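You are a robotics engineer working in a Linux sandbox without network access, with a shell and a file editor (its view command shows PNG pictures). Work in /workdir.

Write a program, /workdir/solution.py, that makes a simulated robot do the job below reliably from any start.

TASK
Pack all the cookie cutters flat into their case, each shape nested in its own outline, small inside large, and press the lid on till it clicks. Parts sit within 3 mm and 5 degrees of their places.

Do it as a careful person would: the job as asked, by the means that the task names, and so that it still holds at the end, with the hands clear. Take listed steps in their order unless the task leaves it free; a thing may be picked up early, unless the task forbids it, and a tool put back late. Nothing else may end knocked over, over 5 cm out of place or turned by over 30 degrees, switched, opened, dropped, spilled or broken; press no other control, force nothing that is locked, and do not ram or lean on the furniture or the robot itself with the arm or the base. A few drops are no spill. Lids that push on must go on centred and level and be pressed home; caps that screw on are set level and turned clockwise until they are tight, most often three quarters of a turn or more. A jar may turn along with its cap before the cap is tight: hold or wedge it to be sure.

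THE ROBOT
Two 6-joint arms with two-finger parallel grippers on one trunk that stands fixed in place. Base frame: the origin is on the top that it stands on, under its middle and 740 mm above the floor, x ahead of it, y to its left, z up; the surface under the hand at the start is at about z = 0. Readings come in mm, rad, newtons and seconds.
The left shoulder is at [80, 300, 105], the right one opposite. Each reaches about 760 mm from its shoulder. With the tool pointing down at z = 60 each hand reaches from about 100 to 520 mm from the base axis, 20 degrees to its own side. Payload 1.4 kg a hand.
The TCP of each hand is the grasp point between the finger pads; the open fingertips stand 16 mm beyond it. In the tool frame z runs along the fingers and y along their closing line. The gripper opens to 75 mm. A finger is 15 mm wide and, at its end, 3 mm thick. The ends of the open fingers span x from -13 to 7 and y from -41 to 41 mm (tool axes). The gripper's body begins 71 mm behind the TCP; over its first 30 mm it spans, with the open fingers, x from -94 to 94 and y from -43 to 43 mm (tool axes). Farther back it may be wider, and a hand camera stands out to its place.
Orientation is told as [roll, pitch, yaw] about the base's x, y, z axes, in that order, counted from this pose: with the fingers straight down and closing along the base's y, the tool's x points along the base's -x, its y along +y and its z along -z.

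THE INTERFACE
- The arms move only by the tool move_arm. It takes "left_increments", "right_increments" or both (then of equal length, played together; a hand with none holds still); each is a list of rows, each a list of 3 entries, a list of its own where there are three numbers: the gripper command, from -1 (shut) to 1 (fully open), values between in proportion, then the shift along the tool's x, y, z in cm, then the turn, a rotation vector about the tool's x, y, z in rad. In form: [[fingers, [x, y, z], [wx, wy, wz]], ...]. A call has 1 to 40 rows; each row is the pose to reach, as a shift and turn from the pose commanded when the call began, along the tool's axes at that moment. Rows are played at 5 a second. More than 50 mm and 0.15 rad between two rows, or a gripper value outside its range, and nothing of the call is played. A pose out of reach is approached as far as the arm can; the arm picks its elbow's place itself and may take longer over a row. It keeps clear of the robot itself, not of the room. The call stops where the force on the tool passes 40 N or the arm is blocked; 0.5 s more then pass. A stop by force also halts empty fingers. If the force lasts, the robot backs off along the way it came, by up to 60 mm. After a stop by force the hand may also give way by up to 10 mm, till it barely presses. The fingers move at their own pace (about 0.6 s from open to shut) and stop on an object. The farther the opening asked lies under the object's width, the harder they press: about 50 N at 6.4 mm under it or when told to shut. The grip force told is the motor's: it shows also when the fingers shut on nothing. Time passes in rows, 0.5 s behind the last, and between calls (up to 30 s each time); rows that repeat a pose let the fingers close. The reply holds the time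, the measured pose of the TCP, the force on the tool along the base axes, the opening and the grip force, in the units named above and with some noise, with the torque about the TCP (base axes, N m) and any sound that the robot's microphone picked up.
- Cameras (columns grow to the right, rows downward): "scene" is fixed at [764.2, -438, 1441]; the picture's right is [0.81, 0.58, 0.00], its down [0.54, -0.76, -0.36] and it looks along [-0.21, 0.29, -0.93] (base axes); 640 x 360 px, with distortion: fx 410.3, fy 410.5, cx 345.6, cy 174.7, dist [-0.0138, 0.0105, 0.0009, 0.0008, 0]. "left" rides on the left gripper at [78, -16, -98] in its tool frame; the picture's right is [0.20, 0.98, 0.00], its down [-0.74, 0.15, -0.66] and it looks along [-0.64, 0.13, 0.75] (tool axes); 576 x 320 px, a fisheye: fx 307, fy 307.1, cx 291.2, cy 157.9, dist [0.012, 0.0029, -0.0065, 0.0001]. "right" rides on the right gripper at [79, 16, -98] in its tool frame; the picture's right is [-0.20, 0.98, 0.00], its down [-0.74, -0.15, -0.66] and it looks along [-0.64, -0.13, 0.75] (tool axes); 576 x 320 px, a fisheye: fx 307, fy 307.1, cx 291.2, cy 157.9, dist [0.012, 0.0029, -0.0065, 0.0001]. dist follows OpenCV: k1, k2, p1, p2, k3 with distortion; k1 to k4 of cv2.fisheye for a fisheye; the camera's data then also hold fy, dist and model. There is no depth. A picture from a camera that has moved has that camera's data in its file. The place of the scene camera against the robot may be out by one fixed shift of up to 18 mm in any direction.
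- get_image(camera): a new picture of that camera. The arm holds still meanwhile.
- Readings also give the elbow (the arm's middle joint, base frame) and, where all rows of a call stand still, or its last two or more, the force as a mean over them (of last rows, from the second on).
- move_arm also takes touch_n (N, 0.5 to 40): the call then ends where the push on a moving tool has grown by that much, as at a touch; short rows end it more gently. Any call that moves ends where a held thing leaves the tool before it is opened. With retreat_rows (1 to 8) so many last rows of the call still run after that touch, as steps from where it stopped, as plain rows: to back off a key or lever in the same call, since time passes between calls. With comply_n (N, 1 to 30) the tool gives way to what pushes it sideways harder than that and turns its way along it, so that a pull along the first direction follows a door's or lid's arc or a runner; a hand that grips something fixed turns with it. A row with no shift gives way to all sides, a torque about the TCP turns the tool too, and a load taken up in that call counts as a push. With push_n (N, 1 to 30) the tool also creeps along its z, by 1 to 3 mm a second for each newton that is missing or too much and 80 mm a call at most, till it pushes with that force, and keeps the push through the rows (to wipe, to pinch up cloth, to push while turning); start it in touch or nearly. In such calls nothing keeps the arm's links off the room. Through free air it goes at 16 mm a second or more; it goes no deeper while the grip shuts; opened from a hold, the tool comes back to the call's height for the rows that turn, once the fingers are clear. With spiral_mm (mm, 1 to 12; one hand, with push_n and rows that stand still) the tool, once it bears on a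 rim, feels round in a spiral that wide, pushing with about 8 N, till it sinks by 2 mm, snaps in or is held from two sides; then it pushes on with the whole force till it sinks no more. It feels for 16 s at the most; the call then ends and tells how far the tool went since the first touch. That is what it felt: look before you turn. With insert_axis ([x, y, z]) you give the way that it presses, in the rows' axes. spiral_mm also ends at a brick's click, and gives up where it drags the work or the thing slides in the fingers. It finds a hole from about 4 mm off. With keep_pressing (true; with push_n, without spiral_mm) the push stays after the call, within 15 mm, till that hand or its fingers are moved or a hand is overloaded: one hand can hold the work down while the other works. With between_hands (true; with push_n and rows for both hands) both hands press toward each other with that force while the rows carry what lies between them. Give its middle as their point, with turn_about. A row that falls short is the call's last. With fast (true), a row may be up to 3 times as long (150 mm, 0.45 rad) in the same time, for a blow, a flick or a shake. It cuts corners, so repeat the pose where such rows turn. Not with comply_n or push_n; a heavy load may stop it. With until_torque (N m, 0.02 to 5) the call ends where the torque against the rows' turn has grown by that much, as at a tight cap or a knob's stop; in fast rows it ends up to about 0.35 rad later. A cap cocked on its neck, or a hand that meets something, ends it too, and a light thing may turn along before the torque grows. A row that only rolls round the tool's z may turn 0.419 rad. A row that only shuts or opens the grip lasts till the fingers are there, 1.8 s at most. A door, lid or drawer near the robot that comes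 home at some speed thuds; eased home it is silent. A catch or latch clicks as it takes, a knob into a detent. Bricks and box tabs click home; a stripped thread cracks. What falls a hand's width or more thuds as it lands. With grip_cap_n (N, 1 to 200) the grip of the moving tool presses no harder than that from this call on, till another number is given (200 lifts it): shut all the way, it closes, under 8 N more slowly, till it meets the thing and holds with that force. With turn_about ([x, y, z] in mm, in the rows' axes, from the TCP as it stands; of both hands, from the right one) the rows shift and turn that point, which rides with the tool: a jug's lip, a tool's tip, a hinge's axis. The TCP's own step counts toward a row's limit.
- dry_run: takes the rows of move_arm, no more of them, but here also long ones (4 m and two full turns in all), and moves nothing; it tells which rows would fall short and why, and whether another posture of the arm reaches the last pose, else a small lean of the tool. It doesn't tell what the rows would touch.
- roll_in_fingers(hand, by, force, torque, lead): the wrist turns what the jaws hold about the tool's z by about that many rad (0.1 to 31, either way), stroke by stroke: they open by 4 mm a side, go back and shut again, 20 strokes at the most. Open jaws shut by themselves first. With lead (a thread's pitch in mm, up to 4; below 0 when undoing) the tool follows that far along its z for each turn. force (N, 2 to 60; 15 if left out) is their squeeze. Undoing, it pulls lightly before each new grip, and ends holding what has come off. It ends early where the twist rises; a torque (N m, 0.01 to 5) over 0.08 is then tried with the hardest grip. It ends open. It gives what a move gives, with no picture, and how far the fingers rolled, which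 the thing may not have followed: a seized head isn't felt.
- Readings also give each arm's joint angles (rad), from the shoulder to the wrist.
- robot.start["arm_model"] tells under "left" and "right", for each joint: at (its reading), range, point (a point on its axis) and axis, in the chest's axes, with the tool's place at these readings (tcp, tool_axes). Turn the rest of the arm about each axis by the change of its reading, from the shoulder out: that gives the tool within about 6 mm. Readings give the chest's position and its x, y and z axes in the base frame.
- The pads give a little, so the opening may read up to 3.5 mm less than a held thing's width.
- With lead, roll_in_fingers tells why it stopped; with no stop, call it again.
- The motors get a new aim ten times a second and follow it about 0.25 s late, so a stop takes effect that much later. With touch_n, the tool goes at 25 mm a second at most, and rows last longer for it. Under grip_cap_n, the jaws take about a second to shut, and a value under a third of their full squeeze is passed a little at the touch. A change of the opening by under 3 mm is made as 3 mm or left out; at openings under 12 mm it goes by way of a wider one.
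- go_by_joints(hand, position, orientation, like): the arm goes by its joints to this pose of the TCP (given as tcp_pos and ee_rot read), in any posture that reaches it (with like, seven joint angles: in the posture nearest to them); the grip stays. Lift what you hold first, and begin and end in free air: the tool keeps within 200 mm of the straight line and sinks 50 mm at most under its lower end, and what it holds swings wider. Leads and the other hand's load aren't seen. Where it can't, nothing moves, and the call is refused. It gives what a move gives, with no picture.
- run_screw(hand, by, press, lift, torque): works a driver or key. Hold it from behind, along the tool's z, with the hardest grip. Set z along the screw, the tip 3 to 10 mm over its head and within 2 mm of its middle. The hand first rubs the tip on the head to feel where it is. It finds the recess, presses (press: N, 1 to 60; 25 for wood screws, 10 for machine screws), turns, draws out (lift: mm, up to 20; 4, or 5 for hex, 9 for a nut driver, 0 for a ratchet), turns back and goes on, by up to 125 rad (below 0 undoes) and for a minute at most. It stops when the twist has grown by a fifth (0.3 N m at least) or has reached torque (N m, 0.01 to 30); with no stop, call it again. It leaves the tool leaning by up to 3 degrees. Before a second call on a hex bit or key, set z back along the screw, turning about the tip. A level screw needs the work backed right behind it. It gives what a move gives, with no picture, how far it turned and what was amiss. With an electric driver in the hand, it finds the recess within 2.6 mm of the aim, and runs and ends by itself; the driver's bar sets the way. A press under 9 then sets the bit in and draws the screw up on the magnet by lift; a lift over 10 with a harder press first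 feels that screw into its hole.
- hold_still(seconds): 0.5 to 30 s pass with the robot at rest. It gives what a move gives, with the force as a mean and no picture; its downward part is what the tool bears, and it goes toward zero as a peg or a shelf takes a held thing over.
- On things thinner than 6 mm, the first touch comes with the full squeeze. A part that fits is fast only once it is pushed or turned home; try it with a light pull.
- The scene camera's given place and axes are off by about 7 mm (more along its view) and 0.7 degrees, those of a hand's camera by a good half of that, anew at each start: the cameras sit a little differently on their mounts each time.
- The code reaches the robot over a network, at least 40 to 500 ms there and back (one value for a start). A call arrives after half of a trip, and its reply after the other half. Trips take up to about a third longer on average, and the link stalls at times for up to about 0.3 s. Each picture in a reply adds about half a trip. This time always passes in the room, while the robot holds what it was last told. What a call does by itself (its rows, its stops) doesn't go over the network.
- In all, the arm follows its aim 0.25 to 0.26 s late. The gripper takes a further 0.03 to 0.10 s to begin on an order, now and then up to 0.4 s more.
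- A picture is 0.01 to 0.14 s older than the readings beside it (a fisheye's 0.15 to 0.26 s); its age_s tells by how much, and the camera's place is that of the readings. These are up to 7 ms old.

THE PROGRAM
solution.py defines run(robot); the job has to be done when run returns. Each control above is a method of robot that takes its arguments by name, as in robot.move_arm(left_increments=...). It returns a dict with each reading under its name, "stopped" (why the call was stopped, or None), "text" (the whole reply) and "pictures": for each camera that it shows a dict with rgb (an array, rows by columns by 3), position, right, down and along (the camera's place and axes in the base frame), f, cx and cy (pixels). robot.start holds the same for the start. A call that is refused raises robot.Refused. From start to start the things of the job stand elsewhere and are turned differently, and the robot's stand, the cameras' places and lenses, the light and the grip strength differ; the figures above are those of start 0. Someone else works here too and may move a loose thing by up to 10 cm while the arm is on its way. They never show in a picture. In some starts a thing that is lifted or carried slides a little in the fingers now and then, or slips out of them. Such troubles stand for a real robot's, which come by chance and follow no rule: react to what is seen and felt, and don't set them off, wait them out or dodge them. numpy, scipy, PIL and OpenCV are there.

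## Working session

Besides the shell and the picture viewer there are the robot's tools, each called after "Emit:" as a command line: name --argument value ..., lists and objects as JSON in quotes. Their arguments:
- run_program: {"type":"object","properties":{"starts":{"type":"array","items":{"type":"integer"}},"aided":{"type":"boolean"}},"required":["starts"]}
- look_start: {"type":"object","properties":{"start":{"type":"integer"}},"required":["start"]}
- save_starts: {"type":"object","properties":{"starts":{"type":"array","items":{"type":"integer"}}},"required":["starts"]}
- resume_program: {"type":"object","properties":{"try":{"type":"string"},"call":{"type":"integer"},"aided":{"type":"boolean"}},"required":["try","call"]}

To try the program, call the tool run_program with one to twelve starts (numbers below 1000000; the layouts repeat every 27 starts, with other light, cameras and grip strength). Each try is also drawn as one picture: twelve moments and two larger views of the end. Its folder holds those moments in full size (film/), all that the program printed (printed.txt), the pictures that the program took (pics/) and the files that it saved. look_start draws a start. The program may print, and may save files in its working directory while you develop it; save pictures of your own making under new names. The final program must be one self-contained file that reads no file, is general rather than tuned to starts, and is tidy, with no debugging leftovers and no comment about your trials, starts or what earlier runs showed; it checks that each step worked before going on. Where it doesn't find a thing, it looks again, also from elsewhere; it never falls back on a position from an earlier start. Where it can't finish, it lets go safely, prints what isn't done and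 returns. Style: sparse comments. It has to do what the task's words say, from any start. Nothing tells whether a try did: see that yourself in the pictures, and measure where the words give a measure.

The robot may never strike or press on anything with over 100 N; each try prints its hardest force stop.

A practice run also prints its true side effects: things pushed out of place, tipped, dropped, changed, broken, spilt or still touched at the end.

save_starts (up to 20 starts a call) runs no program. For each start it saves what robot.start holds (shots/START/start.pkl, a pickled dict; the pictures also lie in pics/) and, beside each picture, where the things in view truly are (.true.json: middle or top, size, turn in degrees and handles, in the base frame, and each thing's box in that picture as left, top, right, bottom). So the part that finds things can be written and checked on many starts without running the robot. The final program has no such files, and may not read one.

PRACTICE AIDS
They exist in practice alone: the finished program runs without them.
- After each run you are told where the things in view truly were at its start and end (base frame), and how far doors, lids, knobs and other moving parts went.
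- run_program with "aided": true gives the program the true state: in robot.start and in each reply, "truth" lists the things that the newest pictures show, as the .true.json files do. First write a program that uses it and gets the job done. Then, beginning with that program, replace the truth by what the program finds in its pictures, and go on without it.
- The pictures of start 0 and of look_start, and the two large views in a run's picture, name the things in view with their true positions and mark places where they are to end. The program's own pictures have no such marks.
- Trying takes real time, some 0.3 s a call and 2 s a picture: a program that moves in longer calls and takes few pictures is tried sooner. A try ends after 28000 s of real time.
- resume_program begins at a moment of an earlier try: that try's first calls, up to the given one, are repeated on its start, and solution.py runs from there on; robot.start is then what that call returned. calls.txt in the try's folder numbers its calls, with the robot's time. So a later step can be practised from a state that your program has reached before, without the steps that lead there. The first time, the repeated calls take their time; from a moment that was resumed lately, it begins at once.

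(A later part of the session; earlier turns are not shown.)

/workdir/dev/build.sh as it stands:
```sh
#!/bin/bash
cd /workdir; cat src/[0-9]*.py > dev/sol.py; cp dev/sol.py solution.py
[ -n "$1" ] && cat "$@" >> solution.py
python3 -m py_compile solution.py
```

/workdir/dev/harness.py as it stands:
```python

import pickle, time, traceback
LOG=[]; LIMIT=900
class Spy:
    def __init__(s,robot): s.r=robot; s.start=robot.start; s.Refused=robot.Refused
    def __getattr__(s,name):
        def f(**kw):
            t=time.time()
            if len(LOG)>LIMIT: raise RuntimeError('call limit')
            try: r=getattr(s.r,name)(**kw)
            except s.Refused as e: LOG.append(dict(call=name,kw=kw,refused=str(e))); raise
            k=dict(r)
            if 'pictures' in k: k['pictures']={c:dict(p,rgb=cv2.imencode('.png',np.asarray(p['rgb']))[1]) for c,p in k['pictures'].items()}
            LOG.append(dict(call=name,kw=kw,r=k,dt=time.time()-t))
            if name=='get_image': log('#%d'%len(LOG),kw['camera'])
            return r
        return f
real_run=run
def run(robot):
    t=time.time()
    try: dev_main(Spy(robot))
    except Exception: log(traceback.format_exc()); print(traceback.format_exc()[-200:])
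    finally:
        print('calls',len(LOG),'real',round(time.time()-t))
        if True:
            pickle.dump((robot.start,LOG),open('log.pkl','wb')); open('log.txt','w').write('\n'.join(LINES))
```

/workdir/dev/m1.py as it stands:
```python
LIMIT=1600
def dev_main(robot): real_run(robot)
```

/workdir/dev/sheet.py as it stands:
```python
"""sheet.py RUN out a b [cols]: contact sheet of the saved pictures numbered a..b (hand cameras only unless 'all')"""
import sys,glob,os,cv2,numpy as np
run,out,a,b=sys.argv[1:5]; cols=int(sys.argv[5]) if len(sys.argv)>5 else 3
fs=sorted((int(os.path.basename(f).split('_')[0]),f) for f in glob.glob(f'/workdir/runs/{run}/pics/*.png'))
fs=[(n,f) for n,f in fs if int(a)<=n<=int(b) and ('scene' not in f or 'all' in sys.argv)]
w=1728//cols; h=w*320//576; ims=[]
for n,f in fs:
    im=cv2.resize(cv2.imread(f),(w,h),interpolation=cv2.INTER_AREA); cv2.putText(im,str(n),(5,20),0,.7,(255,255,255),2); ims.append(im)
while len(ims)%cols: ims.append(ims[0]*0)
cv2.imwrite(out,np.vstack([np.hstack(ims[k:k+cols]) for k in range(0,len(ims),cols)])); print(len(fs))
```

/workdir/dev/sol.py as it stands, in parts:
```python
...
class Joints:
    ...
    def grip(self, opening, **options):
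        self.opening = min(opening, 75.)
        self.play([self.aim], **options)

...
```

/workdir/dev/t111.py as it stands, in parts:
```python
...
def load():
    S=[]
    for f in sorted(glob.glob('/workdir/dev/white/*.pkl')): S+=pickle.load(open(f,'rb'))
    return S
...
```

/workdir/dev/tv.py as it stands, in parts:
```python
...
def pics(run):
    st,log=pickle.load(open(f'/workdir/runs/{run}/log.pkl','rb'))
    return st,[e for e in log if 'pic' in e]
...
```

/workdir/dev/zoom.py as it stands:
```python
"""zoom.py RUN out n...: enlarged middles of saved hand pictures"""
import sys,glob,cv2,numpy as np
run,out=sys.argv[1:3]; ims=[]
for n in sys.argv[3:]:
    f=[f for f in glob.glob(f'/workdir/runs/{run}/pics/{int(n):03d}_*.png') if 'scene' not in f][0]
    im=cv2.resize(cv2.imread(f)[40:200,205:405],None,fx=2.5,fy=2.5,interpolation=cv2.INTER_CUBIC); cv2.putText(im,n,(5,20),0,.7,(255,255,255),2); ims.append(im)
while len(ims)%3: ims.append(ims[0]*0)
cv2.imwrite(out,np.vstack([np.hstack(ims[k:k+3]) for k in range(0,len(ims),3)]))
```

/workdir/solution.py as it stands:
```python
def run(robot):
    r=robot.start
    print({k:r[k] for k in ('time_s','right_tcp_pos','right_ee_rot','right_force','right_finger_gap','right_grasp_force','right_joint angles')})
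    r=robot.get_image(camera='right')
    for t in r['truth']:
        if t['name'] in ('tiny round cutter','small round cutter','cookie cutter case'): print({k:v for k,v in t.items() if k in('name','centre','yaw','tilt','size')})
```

Emit:
resume_program --try "052_start275" --call 96 --aided true

```text
start 275: the program ran to its end; ended at 106 s after 1 calls; force stops 0; side effects: cc round small is still touched; picture: runs/055_start275/film.png
truly, at the start (base frame, mm): large star cutter middle [104.0, 96.0, 11.0], turned -38.0 degrees; medium star cutter middle [197.0, 108.0, 11.0], turned -48.0 degrees; small star cutter middle [428.0, 202.0, 11.0], turned -29.0 degrees; large heart cutter middle [293.0, -328.0, 11.0], turned 124.0 degrees; medium heart cutter middle [220.0, 12.0, 11.0], turned 4.0 degrees; small heart cutter middle [535.0, -23.0, 11.0], turned -62.0 degrees; large round cutter middle [380.0, -513.0, 11.0], turned 33.0 degrees; medium round cutter middle [214.0, -285.0, 11.0], turned -39.0 degrees; small round cutter middle [544.0, -289.0, 11.0], turned -28.0 degrees; tiny round cutter middle [146.0, -239.0, 11.0], turned -107.0 degrees; large square cutter middle [598.0, -428.0, 11.0], turned -106.0 degrees; medium square cutter middle [60.0, -142.0, 11.0], turned 44.0 degrees; small square cutter middle [457.0, 77.0, 11.0], turned 118.0 degrees; cutter case lid middle [721.0, -90.0, 21.0], turned 75.0 degrees; cookie cutter case middle [368.0, -127.0, 18.0], turned -45.0 degrees
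truly, at the end (base frame, mm): large star cutter middle [104.0, 96.0, 11.0], turned -38.0 degrees; medium star cutter middle [197.0, 108.0, 11.0], turned -48.0 degrees; small star cutter middle [428.0, 202.0, 11.0], turned -29.0 degrees; large heart cutter middle [293.0, -328.0, 11.0], turned 124.0 degrees; medium heart cutter middle [220.0, 12.0, 11.0], turned 4.0 degrees; small heart cutter middle [535.0, -23.0, 11.0], turned -62.0 degrees; large round cutter middle [380.0, -513.0, 11.0], turned 33.0 degrees; medium round cutter middle [214.0, -285.0, 11.0], turned -39.0 degrees; small round cutter middle [305.0, -127.0, 31.0], turned -77.0 degrees; tiny round cutter middle [305.0, -126.0, 22.0], turned -149.0 degrees; large square cutter middle [598.0, -428.0, 11.0], turned -106.0 degrees; medium square cutter middle [60.0, -142.0, 11.0], turned 44.0 degrees; small square cutter middle [457.0, 77.0, 11.0], turned 118.0 degrees; cutter case lid middle [721.0, -90.0, 21.0], turned 75.0 degrees; cookie cutter case middle [368.0, -127.0, 18.0], turned -45.0 degrees
{'time_s': 105.7, 'right_tcp_pos': [301.8, -130.4, 49.6], 'right_ee_rot': [0.042, 0.222, 1.018], 'right_force': [-0.4, -1.0, 2.0], 'right_finger_gap': 44.9, 'right_grasp_force': 15.3, 'right_joint angles': [0.679, 0.49, 0.0, 1.576, 1.299, 1.604, -0.33]}
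{'name': 'small round cutter', 'centre': [305.0, -127.0, 31.0], 'size': [46.0, 46.0, 22.0], 'yaw': -77.0, 'tilt': 6}
{'name': 'tiny round cutter', 'centre': [305.0, -126.0, 22.0], 'size': [39.0, 39.0, 22.0], 'yaw': -149.0, 'tilt': 9}
{'name': 'cookie cutter case', 'centre': [368.0, -127.0, 18.0], 'size': [192.0, 192.0, 35.0], 'yaw': -45.0, 'tilt': 0}
```

```bash
cd /workdir; cp dev/final_052.py solution.py; python3 - <<'E'
import glob,os,json
fs=sorted((int(os.path.basename(f).split('_')[0]),f) for f in glob.glob('/workdir/runs/052_start276/pics/*.json'))
print(' '.join(f"{n}:{'S' if 'scene' in f else ','.join(str(round(x/10)) for x in json.load(open(f))['position'])}" for n,f in fs if n<900))
E
```

```text
0:32,28,21 0:32,-28,22 0:S 6:S 13:52,-18,22 18:48,-19,18 24:39,-3,19 29:S 30:S 35:S 39:21,-13,18 44:21,-13,16 46:22,-13,12 50:22,-13,18 55:49,-20,17 60:50,-20,14 62:50,-20,14 69:50,-20,13 73:50,-20,16 74:S 79:40,-26,16 84:53,-22,16 86:54,-22,13 90:53,-22,18 95:38,-38,15 100:S 106:52,-30,12 108:52,-30,8 112:52,-30,14 118:44,-10,12 124:44,-10,9 129:44,-10,9 134:44,-10,9 137:44,-10,9 140:44,-10,12 141:S 145:15,19,19 150:28,7,11 152:28,7,8 156:28,7,12 161:43,-11,13 167:43,-11,9 172:42,-11,9 176:42,-11,9 179:42,-11,12 180:S 184:48,0,16 189:35,10,9 191:35,10,6 195:35,10,10 200:21,4,9 204:S 209:38,-5,17 211:37,-5,13 216:37,-5,19 220:49,-9,18 226:49,-9,15 229:49,-9,15 232:49,-9,14 235:49,-9,18 236:S 240:63,-41,14 244:62,-40,11 246:62,-40,9 249:62,-40,9 251:62,-40,9 253:62,-40,8 255:62,-40,8 257:62,-40,8 259:63,-40,8 268:61,-40,13 273:53,-31,14 278:S 283:42,-45,15 285:43,-45,12 291:42,-45,17 295:50,-19,17 300:50,-19,16 303:50,-19,15 304:50,-19,15 311:50,-19,14 313:50,-19,13 316:50,-19,17 317:S 321:26,-15,18 325:27,-14,17 327:27,-14,13 330:27,-14,19 335:46,3,18 342:46,3,17 344:46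,3,17 347:46,3,17 348:46,3,17 355:46,3,16 359:46,3,15 362:46,3,19 363:S 367:34,-28,18 371:34,-26,16 373:34,-26,12 377:34,-26,17 383:49,-19,17 386:50,-19,16 388:50,-20,16 392:50,-19,15 393:50,-19,15 397:50,-19,14 401:50,-19,14 404:50,-19,13 408:50,-19,17 409:S 413:20,-6,18 417:29,-10,11 419:29,-10,8 422:29,-10,13 426:44,-10,12 434:44,-10,12 436:44,-10,12 439:44,-10,12 441:44,-10,11 445:44,-10,13 454:44,-10,12 459:44,-10,11 463:44,-10,11 465:44,-10,11 470:44,-10,13 480:44,-10,11 482:44,-10,11 485:44,-10,11 491:44,-10,13 492:S 496:50,-20,21 500:44,-10,12 507:44,-10,11 512:44,-10,11 519:44,-10,11 524:44,-10,11 526:44,-10,10 527:44,-10,10 533:44,-10,9 536:44,-10,9 539:44,-10,12 540:S 544:26,-37,18 548:31,-45,17 550:31,-45,13 554:31,-45,19 559:56,-7,18 567:56,-7,18 572:56,-7,18 579:56,-7,17 585:57,-6,18 592:56,-6,18 596:57,-6,17 600:56,-6,17 602:56,-6,17 605:56,-6,17 611:57,-6,20 619:55,-6,17 624:56,-6,16 631:56,-6,17 633:56,-6,17 638:55,-7,20 648:55,-6,18 651:55,-6,18 655:55,-6,18 657:55,-6,17 663:56,-6,19 664:S 669:50,-20,21 674:56,-6,19 680:56,-6,17 683:56,-6,17 686:55,-6,19 696:55,-6,18 702:55,-7,17 709:55,-6,18 713:55,-6,16 714:55,-6,16 719:56,-6,16 720:56,-6,16 725:56,-6,16 728:56,-7,15 732:55,-7,19 733:S 738:12,-20,18 742:-1,-16,16 744:-1,-16,13 747:-1,-16,18 751:50,-11,17 754:50,-10,16 757:50,-10,15 758:50,-10,15 760:50,-10,14 764:50,-10,13 768:50,-11,17 769:S 774:57,-15,19 778:50,-19,11 780:50,-19,8 787:S 791:50,-18,11 793:50,-18,8 797:50,-18,13 801:43,-10,12 808:44,-10,11 817:44,-10,12 819:44,-10,11 823:44,-10,13 832:44,-10,12 837:44,-10,12 840:44,-10,12 850:44,-10,14 859:45,-10,13 867:45,-10,13 875:44,-9,13 883:44,-10,12 885:44,-10,12 887:S 891:50,-20,21 895:37,-33,16
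```

```bash
cd /workdir; sed -i 's/cv2.resize(cv2.imread(f)\[40:200,205:405\],None,fx=2.5,fy=2.5/cv2.resize(cv2.imread(f)[10:230,180:440],None,fx=1.6,fy=1.6/; s/%3: ims/%4: ims/; s/ims\[k:k+3\]) for k in range(0,len(ims),3)/ims[k:k+4]) for k in range(0,len(ims),4)/' dev/zoom.py; python3 dev/zoom.py 052_start276 /tmp/a.png 797 801 808 817 819 823 832 837 840 850 859 867 875 883 885 891
```

```text
(no output)
```

View /tmp/a.png

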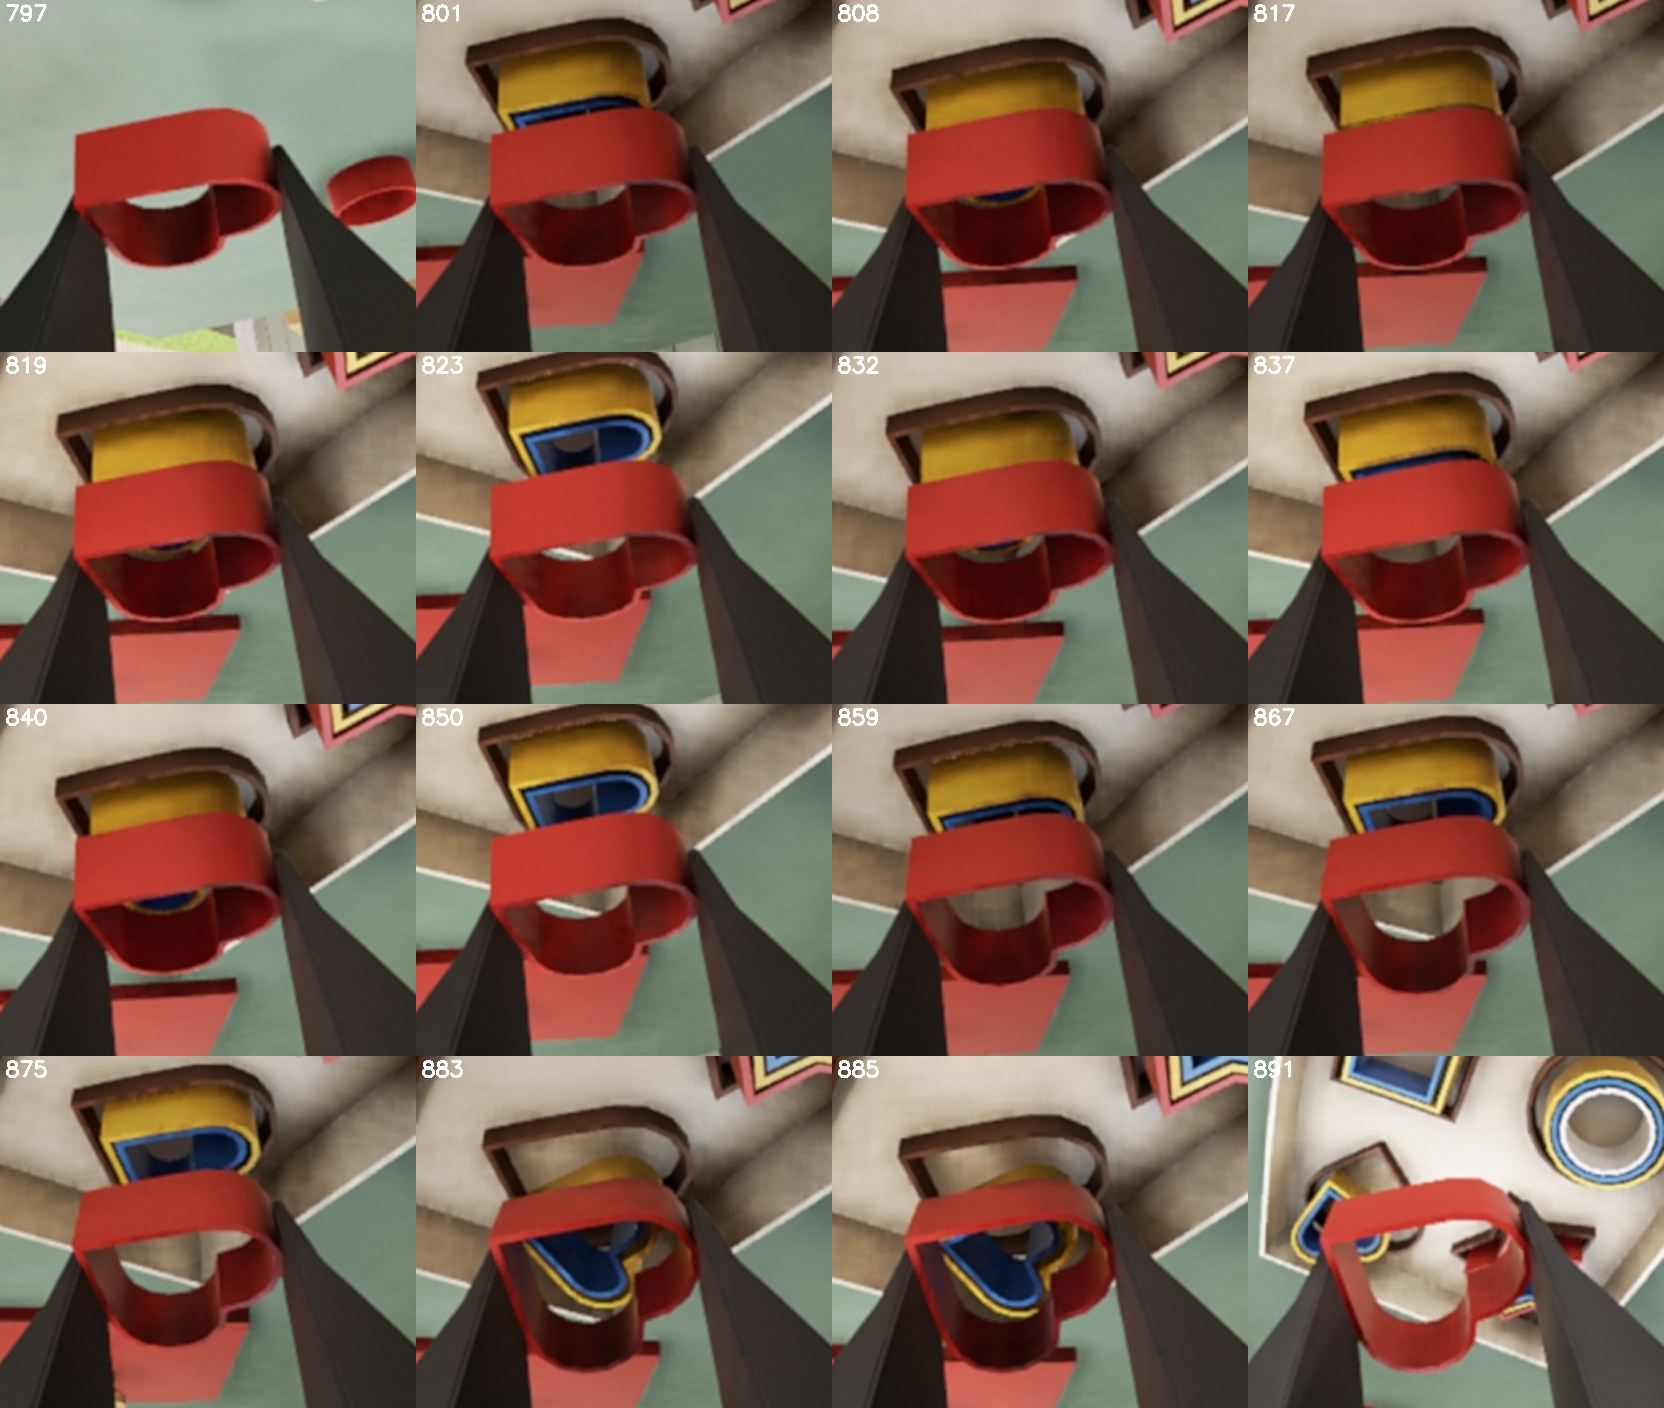

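```bash
cd /workdir; dev/build.sh dev/harness.py dev/m1.py; rm -rf src_bak_052; cp -r src src_bak_052
df -h /workdir | tail -1; du -sh runs
```

```text
/dev/vda        252G   17G   65G  21% /
14G	runs
```

Emit:
run_program --starts '[276,270,303,282,283,284,285,286]' --aided true

```text
start 276: the program ran to its end; ended at 1159 s after 839 calls; force stops 0; side effects: none; picture: runs/056_start276/film.png
truly, at the start (base frame, mm): large star cutter middle [73.0, -132.0, 11.0], turned 39.0 degrees; medium star cutter middle [333.0, -105.0, 11.0], turned -92.0 degrees; small star cutter middle [485.0, 115.0, 11.0], turned -56.0 degrees; large heart cutter middle [614.0, -233.0, 11.0], turned -57.0 degrees; medium heart cutter middle [257.0, 14.0, 11.0], turned 72.0 degrees; small heart cutter middle [517.0, -244.0, 11.0], turned 140.0 degrees; large round cutter middle [803.0, -160.0, 11.0], turned 114.0 degrees; medium round cutter middle [422.0, -275.0, 11.0], turned 130.0 degrees; small round cutter middle [741.0, -325.0, 11.0], turned 137.0 degrees; tiny round cutter middle [257.0, -59.0, 11.0], turned -163.0 degrees; large square cutter middle [489.0, 215.0, 11.0], turned 108.0 degrees; medium square cutter middle [334.0, -383.0, 11.0], turned -94.0 degrees; small square cutter middle [255.0, 188.0, 11.0], turned 112.0 degrees; cutter case lid middle [793.0, 60.0, 21.0], turned 30.0 degrees; cookie cutter case middle [500.0, -80.0, 18.0], turned 0.0 degrees
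truly, at the end (base frame, mm): large star cutter middle [73.0, -132.0, 11.0], turned 39.0 degrees; medium star cutter middle [453.0, -38.0, 19.0], turned 145.0 degrees; small star cutter middle [453.0, -34.0, 19.0], turned 72.0 degrees; large heart cutter middle [614.0, -233.0, 11.0], turned -57.0 degrees; medium heart cutter middle [301.0, 4.0, 11.0], turned 1.0 degrees; small heart cutter middle [549.0, -76.0, 24.0], turned 5.0 degrees; large round cutter middle [803.0, -160.0, 11.0], turned 114.0 degrees; medium round cutter middle [422.0, -275.0, 11.0], turned 130.0 degrees; small round cutter middle [456.0, -125.0, 19.0], turned 64.0 degrees; tiny round cutter middle [456.0, -124.0, 19.0], turned -89.0 degrees; large square cutter middle [489.0, 215.0, 11.0], turned 108.0 degrees; small square cutter middle [545.0, -125.0, 19.0], turned 0.0 degrees; cutter case lid middle [793.0, 60.0, 21.0], turned 30.0 degrees; cookie cutter case middle [500.0, -80.0, 18.0], turned 0.0 degrees
Trying again: the arm was stopped.
Trying again: the medium heart cutter could not be lined up.
Trying again: the small heart cutter does not show in its pocket.
Trying again: there is no clear way to the small heart cutter.
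Trying again: there is no clear way to the small heart cutter.
Trying again: there is no clear way to the small heart cutter.
Trying again: there is no clear way to the small heart cutter.
Trying again: there is no clear way to the small heart cutter.
Trying again: there is no clear way to the small heart cutter.
Trying again: there is no clear way to the small heart cutter.
Trying again: there is no clear way to the small heart cutter.
Trying again: there is no clear way to the small heart cutter.
Trying again: there is no clear way to the small heart cutter.
Trying again: there is no clear way to the small heart cutter.
Trying again: there is no clear way to the small heart cutter.
Trying again: there is no clear way to the small heart cutter.
Trying again: there is no clear way to the small heart cutter.
Trying again: there is no clear way to the small heart cutter.
Trying again: there is no clear way to the small heart cutter.
Trying again: there is no clear way to the small heart cutter.
Trying again: there is no clear way to the small heart cutter.
Trying again: there is no clear way to the small heart cutter.
Trying again: there is no clear way to the small heart cutter.
Trying again: there is no clear way to the small heart cutter.
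Trying again: there is no clear way to the small heart cutter.
Trying again: there is no clear way to the small heart cutter.
Trying again: there is no clear way to the small heart cutter.
Trying again: there is no clear way to the small heart cutter.
Trying again: there is no clear way to the small heart cutter.
Trying again: the small heart cutter is not where it was.
Not done, as the small heart cutter is not where it was. Not packed: large star, large heart, large round, large square, medium heart, medium round, medium square, small heart. The lid is not on.
calls 839 real 1690

start 270: the program ran to its end; ended at 1272 s after 960 calls; force stops 0; side effects: none; picture: runs/056_start270/film.png
truly, at the start (base frame, mm): large star cutter middle [208.0, 167.0, 11.0], turned 174.0 degrees; medium star cutter middle [325.0, -356.0, 11.0], turned -27.0 degrees; small star cutter middle [585.0, -144.0, 11.0], turned -52.0 degrees; large heart cutter middle [501.0, -429.0, 11.0], turned -73.0 degrees; medium heart cutter middle [331.0, -25.0, 11.0], turned 37.0 degrees; small heart cutter middle [649.0, -197.0, 11.0], turned -175.0 degrees; large round cutter middle [610.0, -498.0, 11.0], turned -43.0 degrees; medium round cutter middle [231.0, -176.0, 11.0], turned -63.0 degrees; small round cutter middle [622.0, -373.0, 11.0], turned -83.0 degrees; tiny round cutter middle [184.0, -65.0, 11.0], turned -57.0 degrees; large square cutter middle [708.0, -286.0, 11.0], turned -104.0 degrees; medium square cutter middle [106.0, -161.0, 11.0], turned -46.0 degrees; small square cutter middle [299.0, -119.0, 11.0], turned 46.0 degrees; cutter case lid middle [805.0, -118.0, 21.0], turned 120.0 degrees; cookie cutter case middle [438.0, -198.0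, 18.0], turned -45.0 degrees
truly, at the end (base frame, mm): small star cutter middle [441.0, -135.0, 19.0], turned -117.0 degrees; medium heart cutter middle [503.0, -198.0, 19.0], turned -44.0 degrees; small heart cutter middle [503.0, -197.0, 19.0], turned -45.0 degrees; large square cutter middle [437.0, -262.0, 19.0], turned 135.0 degrees; cutter case lid middle [438.0, -198.0, 48.0], turned 135.0 degrees; cookie cutter case middle [438.0, -198.0, 18.0], turned -45.0 degrees
Trying again: the small round cutter does not show in the fingers.
Trying again: the fingers did not get down beside the small heart cutter.
Trying again: the small heart cutter is not where it was.
Trying again: the small heart cutter does not show in the fingers.
Trying again: the medium heart cutter could not be lined up.
Trying again: the tiny round cutter is not on its seat.
The cutters are packed and the lid has clicked shut.
calls 960 real 2213

start 303: the program ran to its end; ended at 2416 s after 1601 calls; force stops 1, the hardest at 40 N; side effects: none; picture: runs/056_start303/film.png
truly, at the start (base frame, mm): large star cutter middle [73.0, -132.0, 11.0], turned 39.0 degrees; medium star cutter middle [333.0, -105.0, 11.0], turned -92.0 degrees; small star cutter middle [485.0, 115.0, 11.0], turned -56.0 degrees; large heart cutter middle [614.0, -233.0, 11.0], turned -57.0 degrees; medium heart cutter middle [257.0, 14.0, 11.0], turned 72.0 degrees; small heart cutter middle [517.0, -244.0, 11.0], turned 140.0 degrees; large round cutter middle [803.0, -160.0, 11.0], turned 114.0 degrees; medium round cutter middle [422.0, -275.0, 11.0], turned 130.0 degrees; small round cutter middle [741.0, -325.0, 11.0], turned 137.0 degrees; tiny round cutter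 middle [257.0, -59.0, 11.0], turned -163.0 degrees; large square cutter middle [489.0, 215.0, 11.0], turned 108.0 degrees; medium square cutter middle [334.0, -383.0, 11.0], turned -94.0 degrees; small square cutter middle [255.0, 188.0, 11.0], turned 112.0 degrees; cutter case lid middle [793.0, 60.0, 21.0], turned 30.0 degrees; cookie cutter case middle [500.0, -80.0, 18.0], turned 0.0 degrees
truly, at the end (base frame, mm): large star cutter middle [454.0, -36.0, 19.0], turned 144.0 degrees; medium star cutter middle [456.0, -31.0, 19.0], turned 0.0 degrees; small star cutter middle [458.0, -33.0, 19.0], turned -73.0 degrees; large heart cutter middle [544.0, -35.0, 19.0], turned 0.0 degrees; medium heart cutter middle [545.0, -34.0, 19.0], turned 0.0 degrees; small heart cutter middle [546.0, -33.0, 19.0], turned 1.0 degrees; large round cutter middle [455.0, -125.0, 19.0], turned 171.0 degrees; medium round cutter middle [455.0, -125.0, 19.0], turned -90.0 degrees; small round cutter middle [456.0, -124.0, 19.0], turned -103.0 degrees; tiny round cutter middle [456.0, -125.0, 19.0], turned -37.0 degrees; large square cutter middle [544.0, -125.0, 19.0], turned 88.0 degrees; medium square cutter middle [544.0, -125.0, 19.0], turned -180.0 degrees; small square cutter middle [546.0, -124.0, 19.0], turned 0.0 degrees; cutter case lid middle [809.0, 58.0, 21.0], turned 31.0 degrees; cookie cutter case middle [500.0, -80.0, 18.0], turned 0.0 degrees
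Trying again: the fingers missed the lid.
Trying again: the fingers missed the lid.
Trying again: the fingers missed the lid.
Trying again: the fingers missed the lid.
Trying again: the fingers missed the lid.
Trying again: the fingers missed the lid.
Trying again: the fingers missed the lid.
Trying again: the fingers missed the lid.
^^^^^^^^^^^^^^^^^^^^^^^^
  File "solution.py", line 2530, in f
    if len(LOG)>LIMIT: raise RuntimeError('call limit')
                       ^^^^^^^^^^^^^^^^^^^^^^^^^^^^^^^^
RuntimeError: call limit

calls 1601 real 3286

start 282: the program ran to its end; ended at 831 s after 685 calls; force stops 0; side effects: none; picture: runs/056_start282/film.png
truly, at the start (base frame, mm): large star cutter middle [79.0, 87.0, 11.0], turned 55.0 degrees; medium star cutter middle [258.0, -111.0, 11.0], turned 136.0 degrees; small star cutter middle [325.0, -291.0, 11.0], turned 30.0 degrees; large heart cutter middle [557.0, -379.0, 11.0], turned -95.0 degrees; medium heart cutter middle [358.0, 10.0, 11.0], turned 119.0 degrees; small heart cutter middle [255.0, -262.0, 11.0], turned 175.0 degrees; large round cutter middle [660.0, -302.0, 11.0], turned 62.0 degrees; medium round cutter middle [388.0, 137.0, 11.0], turned 54.0 degrees; small round cutter middle [276.0, -344.0, 11.0], turned -43.0 degrees; tiny round cutter middle [252.0, 64.0, 11.0], turned -25.0 degrees; large square cutter middle [554.0, -38.0, 11.0], turned 83.0 degrees; medium square cutter middle [148.0, -106.0, 11.0], turned 109.0 degrees; small square cutter middle [481.0, 102.0, 11.0], turned -112.0 degrees; cutter case lid middle [798.0, -156.0, 21.0], turned 43.0 degrees; cookie cutter case middle [438.0, -198.0, 18.0], turned -45.0 degrees
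truly, at the end (base frame, mm): medium heart cutter middle [503.0, -198.0, 19.0], turned -45.0 degrees; large round cutter middle [374.0, -198.0, 19.0], turned 71.0 degrees; medium round cutter middle [375.0, -198.0, 19.0], turned 3.0 degrees; tiny round cutter middle [376.0, -198.0, 19.0], turned -72.0 degrees; large square cutter middle [438.0, -261.0, 19.0], turned 45.0 degrees; small square cutter middle [439.0, -262.0, 19.0], turned 135.0 degrees; cutter case lid middle [438.0, -198.0, 48.0], turned 45.0 degrees; cookie cutter case middle [438.0, -198.0, 18.0], turned -45.0 degrees
The cutters are packed and the lid has clicked shut.
calls 685 real 1340

start 283: the program ran to its end; ended at 1209 s after 745 calls; force stops 0; side effects: none; picture: runs/056_start283/film.png
truly, at the start (base frame, mm): large star cutter middle [197.0, 226.0, 11.0], turned 176.0 degrees; medium star cutter middle [499.0, -10.0, 11.0], turned -79.0 degrees; small star cutter middle [211.0, 127.0, 11.0], turned -41.0 degrees; large heart cutter middle [267.0, -295.0, 11.0], turned -162.0 degrees; medium heart cutter middle [366.0, 164.0, 11.0], turned -48.0 degrees; small heart cutter middle [583.0, -330.0, 11.0], turned 68.0 degrees; large round cutter middle [510.0, -459.0, 11.0], turned -122.0 degrees; medium round cutter middle [451.0, -340.0, 11.0], turned 87.0 degrees; small round cutter middle [653.0, -384.0, 11.0], turned 73.0 degrees; tiny round cutter middle [294.0, 76.0, 11.0], turned -62.0 degrees; large square cutter middle [537.0, 117.0, 11.0], turned 145.0 degrees; medium square cutter middle [192.0, -83.0, 11.0], turned -131.0 degrees; small square cutter middle [168.0, 78.0, 11.0], turned -151.0 degrees; cutter case lid middle [694.0,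 -154.0, 21.0], turned -58.0 degrees; cookie cutter case middle [368.0, -127.0, 18.0], turned -45.0 degrees
truly, at the end (base frame, mm): large star cutter middle [365.0, -65.0, 19.0], turned 99.0 degrees; medium star cutter middle [370.0, -62.0, 19.0], turned -45.0 degrees; medium heart cutter middle [432.0, -126.0, 19.0], turned -44.0 degrees; tiny round cutter middle [305.0, -127.0, 19.0], turned -112.0 degrees; large square cutter middle [368.0, -191.0, 19.0], turned 45.0 degrees; cutter case lid middle [368.0, -127.0, 48.0], turned -45.0 degrees; cookie cutter case middle [368.0, -127.0, 18.0], turned -45.0 degrees
The cutters are packed and the lid has clicked shut.
calls 745 real 1766

start 284: the program ran to its end; ended at 1368 s after 1029 calls; force stops 0; side effects: none; picture: runs/056_start284/film.png
truly, at the start (base frame, mm): large star cutter middle [23.0, -130.0, 11.0], turned 24.0 degrees; medium star cutter middle [253.0, 25.0, 11.0], turned -2.0 degrees; small star cutter middle [125.0, -120.0, 11.0], turned 118.0 degrees; large heart cutter middle [422.0, -499.0, 11.0], turned -161.0 degrees; medium heart cutter middle [424.0, 93.0, 11.0], turned -132.0 degrees; small heart cutter middle [426.0, -311.0, 11.0], turned 41.0 degrees; large round cutter middle [261.0, -302.0, 11.0], turned -58.0 degrees; medium round cutter middle [219.0, -223.0, 11.0], turned -126.0 degrees; small round cutter middle [609.0, 64.0, 11.0], turned 50.0 degrees; tiny round cutter middle [168.0, -21.0, 11.0], turned 29.0 degrees; large square cutter middle [485.0, -20.0, 11.0], turned -44.0 degrees; medium square cutter middle [159.0, 207.0, 11.0], turned -133.0 degrees; small square cutter middle [105.0, 73.0, 11.0], turned -147.0 degrees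; cutter case lid middle [685.0, -235.0, 21.0], turned -131.0 degrees; cookie cutter case middle [368.0, -127.0, 18.0], turned -45.0 degrees
truly, at the end (base frame, mm): medium heart cutter middle [432.0, -126.0, 19.0], turned -44.0 degrees; small round cutter middle [305.0, -127.0, 19.0], turned 6.0 degrees; large square cutter middle [367.0, -192.0, 19.0], turned -134.0 degrees; cutter case lid middle [368.0, -127.0, 48.0], turned -135.0 degrees; cookie cutter case middle [368.0, -127.0, 18.0], turned -45.0 degrees
Trying again: the large star cutter is not on its seat.
Trying again: the medium star cutter does not show in its pocket.
Trying again: the medium star cutter does not show in its pocket.
Trying again: the medium star cutter does not show in its pocket.
Trying again: the arm was stopped.
The lid has slipped out of the fingers.
The cutters are packed and the lid has clicked shut.
calls 1029 real 2802

start 285: the program ran to its end; ended at 1295 s after 954 calls; force stops 0; side effects: none; picture: runs/056_start285/film.png
truly, at the start (base frame, mm): large star cutter middle [547.0, -532.0, 11.0], turned 31.0 degrees; medium star cutter middle [315.0, -512.0, 11.0], turned 141.0 degrees; small star cutter middle [333.0, -126.0, 11.0], turned -75.0 degrees; large heart cutter middle [109.0, -92.0, 11.0], turned -140.0 degrees; medium heart cutter middle [647.0, -440.0, 11.0], turned -88.0 degrees; small heart cutter middle [130.0, -206.0, 11.0], turned 59.0 degrees; large round cutter middle [101.0, 117.0, 11.0], turned -3.0 degrees; medium round cutter middle [395.0, -390.0, 11.0], turned -76.0 degrees; small round cutter middle [206.0, -487.0, 11.0], turned -4.0 degrees; tiny round cutter middle [534.0, -390.0, 11.0], turned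 -166.0 degrees; large square cutter middle [224.0, -76.0, 11.0], turned -24.0 degrees; medium square cutter middle [395.0, -181.0, 11.0], turned -111.0 degrees; small square cutter middle [382.0, -550.0, 11.0], turned -7.0 degrees; cutter case lid middle [-120.0, -189.0, 21.0], turned -111.0 degrees; cookie cutter case middle [269.0, -297.0, 18.0], turned 135.0 degrees
truly, at the end (base frame, mm): cutter case lid middle [269.0, -297.0, 48.0], turned -135.0 degrees; cookie cutter case middle [269.0, -297.0, 18.0], turned 135.0 degrees
Trying again: the arm was stopped.
The small star cutter has slipped out of the fingers.
Trying again: the small star cutter does not show in the fingers.
Trying again: the case is not where it was.
Trying again: the medium square cutter is not where it was.
Looking again: the arm was stopped.
Looking again: the arm was stopped.
The cutters are packed and the lid has clicked shut.
calls 954 real 2063

start 286: the program ran to its end; ended at 1140 s after 789 calls; force stops 0; side effects: none; picture: runs/056_start286/film.png
truly, at the start (base frame, mm): large star cutter middle [361.0, -55.0, 11.0], turned 118.0 degrees; medium star cutter middle [258.0, -135.0, 11.0], turned 152.0 degrees; small star cutter middle [363.0, -340.0, 11.0], turned 90.0 degrees; large heart cutter middle [661.0, -414.0, 11.0], turned -77.0 degrees; medium heart cutter middle [436.0, 43.0, 11.0], turned 54.0 degrees; small heart cutter middle [550.0, -427.0, 11.0], turned -89.0 degrees; large round cutter middle [548.0, -644.0, 11.0], turned 132.0 degrees; medium round cutter middle [273.0, -280.0, 11.0], turned 132.0 degrees; small round cutter middle [444.0, -564.0, 11.0], turned -172.0 degrees; tiny round cutter middle [472.0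, 118.0, 11.0], turned 47.0 degrees; large square cutter middle [415.0, -391.0, 11.0], turned -64.0 degrees; medium square cutter middle [114.0, -65.0, 11.0], turned -83.0 degrees; small square cutter middle [221.0, 85.0, 11.0], turned -24.0 degrees; cutter case lid middle [761.0, -124.0, 21.0], turned -64.0 degrees; cookie cutter case middle [438.0, -198.0, 18.0], turned -45.0 degrees
truly, at the end (base frame, mm): large star cutter middle [440.0, -132.0, 19.0], turned -46.0 degrees; medium heart cutter middle [503.0, -197.0, 19.0], turned -45.0 degrees; tiny round cutter middle [376.0, -198.0, 19.0], turned 4.0 degrees; cutter case lid middle [438.0, -198.0, 48.0], turned -45.0 degrees; cookie cutter case middle [438.0, -198.0, 18.0], turned -45.0 degrees
Trying again: the lid did not click.
The cutters are packed and the lid has clicked shut.
calls 789 real 1872
```

```bash
cd /workdir; grep -n "TROUBLE\|^take\|^pick" runs/056_start276/log.txt | cut -c1-170 | head -40; cat dev/tr.py; cat src/15_log.py
```

```text
36:pick tiny round cutter [253.5 -61.9   0.4] cost 0.89 q [ 908.2  357.8 1794.9  972.9  -25.6 -133.5] tilt 0.00 54.72
49:take tiny round cutter 38.72 38.00 [1.3 0.  0.3]
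85:pick small heart cutter [ 518.3 -248.    -0.7] cost 50.26 q [  25.4  771.5 1148.5 1208.3  -22.6 1541.6] tilt 0.00 53.48
99:take small heart cutter 37.48 36.80 [-1.9 -1.3 -2.1]
112:pick small heart cutter [ 460.4 -413.5    0. ] cost 6.57 q [-191.3  651.3 1348.5 1161.6  395.3 1674.4] tilt 0.42 53.48
125:take small heart cutter 37.48 37.10 [-0.5  1.4 -1.6]
164:pick small square cutter [254.7 183.8   0.3] cost 6.27 q [1142.   877.9  954.6  979.6 -321.9 -723.7] tilt 0.42 53.00
178:take small square cutter 37.00 36.50 [-0.1  0.5  0.1]
221:pick small star cutter [482.6 108.6   0.2] cost 51.70 q [841.4 948.2 904.8 698.8 306.7 502.3] tilt 0.64 49.53
238:take small star cutter 33.53 33.90 [-1.9 -1.3 -3.3]
249:TROUBLE the arm was stopped 
269:pick small star cutter [ 432.6 -376.     0. ] cost 2.28 q [ -91.6  717.  1271.1 1252.6   65.2 -580.5] tilt 0.15 49.53
283:take small star cutter 33.53 34.20 [-1.1  0.4 -0.2]
327:pick small round cutter [ 737.7 -330.7   -0.2] cost 10.09 q [   43.5   976.1  1012.6   392.     55.6 -1461.7] tilt 0.78 24.17
377:take small round cutter 3.20 4.90 [-14.2  -1.5  -4.8]
391:pick small round cutter [ 492.3 -409.8    0. ] cost 0.97 q [-168.9  845.1 1019.1 1262.3  -13.1 -944.8] tilt 0.00 61.78
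407:take small round cutter 45.78 44.90 [ 0.2 -0.4 -0.4]
494:pick medium star cutter [ 325.8 -108.1   -0. ] cost 2.48 q [ 678.8  573.3 1511.4 1186.9   11.3 -185. ] tilt 0.15 59.48
508:take medium star cutter 43.48 44.40 [-0.1  0.1  1.1]
579:pick medium heart cutter [255.   10.    0.2] cost 6.52 q [  933.6   289.4  1884.8   750.   -392.6 -1040.7] tilt 0.42 60.48
595:take medium heart cutter 44.48 44.10 [ 1.5 -0.5 -0.1]
814:TROUBLE the medium heart cutter could not be lined up 
858:TROUBLE the small heart cutter does not show in its pocket 
883:TROUBLE there is no clear way to the small heart cutter 
892:TROUBLE there is no clear way to the small heart cutter 
896:TROUBLE there is no clear way to the small heart cutter 
905:TROUBLE there is no clear way to the small heart cutter 
916:TROUBLE there is no clear way to the small heart cutter 
925:TROUBLE there is no clear way to the small heart cutter 
934:TROUBLE there is no clear way to the small heart cutter 
955:TROUBLE there is no clear way to the small heart cutter 
970:TROUBLE there is no clear way to the small heart cutter 
979:TROUBLE there is no clear way to the small heart cutter 
1011:TROUBLE there is no clear way to the small heart cutter 
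1031:TROUBLE there is no clear way to the small heart cutter 
1045:TROUBLE there is no clear way to the small heart cutter 
1054:TROUBLE there is no clear way to the small heart cutter 
1086:TROUBLE there is no clear way to the small heart cutter 
1106:TROUBLE there is no clear way to the small heart cutter 
1120:TROUBLE there is no clear way to the small heart cutter 
"""tr.py RUN a b name...: truth per call"""
import pickle,sys,numpy as np
st,L=pickle.load(open(f'/workdir/runs/{sys.argv[1]}/log.pkl','rb'))
for i in range(int(sys.argv[2])-1,int(sys.argv[3])):
    r=L[i].get('r',{})
    if L[i]['call']=='dry_run': continue
    t=[x for x in r.get('truth',[]) if any(n in x['name'] for n in sys.argv[4:])]
    side='right' if 'right' in str(L[i]['kw'])[:30] else 'left'
    print(i+1,L[i]['call'][:4],r.get(side+'_tcp_pos',''),r.get(side+'_force',''),r.get(side+'_finger_gap',''),r.get('stopped') or '',' '.join(f"{x['name'][:2]}{x['name'].split()[1][:2]}{[int(v) for v in x['centre']]}t{x.get('tilt')}" for x in t))
np.set_printoptions(precision=1, suppress=True, linewidth=200)  #D
LINES = []  #D
def log(*a, quiet=False): LINES.append(' '.join(f'{x:.2f}' if isinstance(x, (float, np.floating)) else str(x) for x in a))  #D
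```

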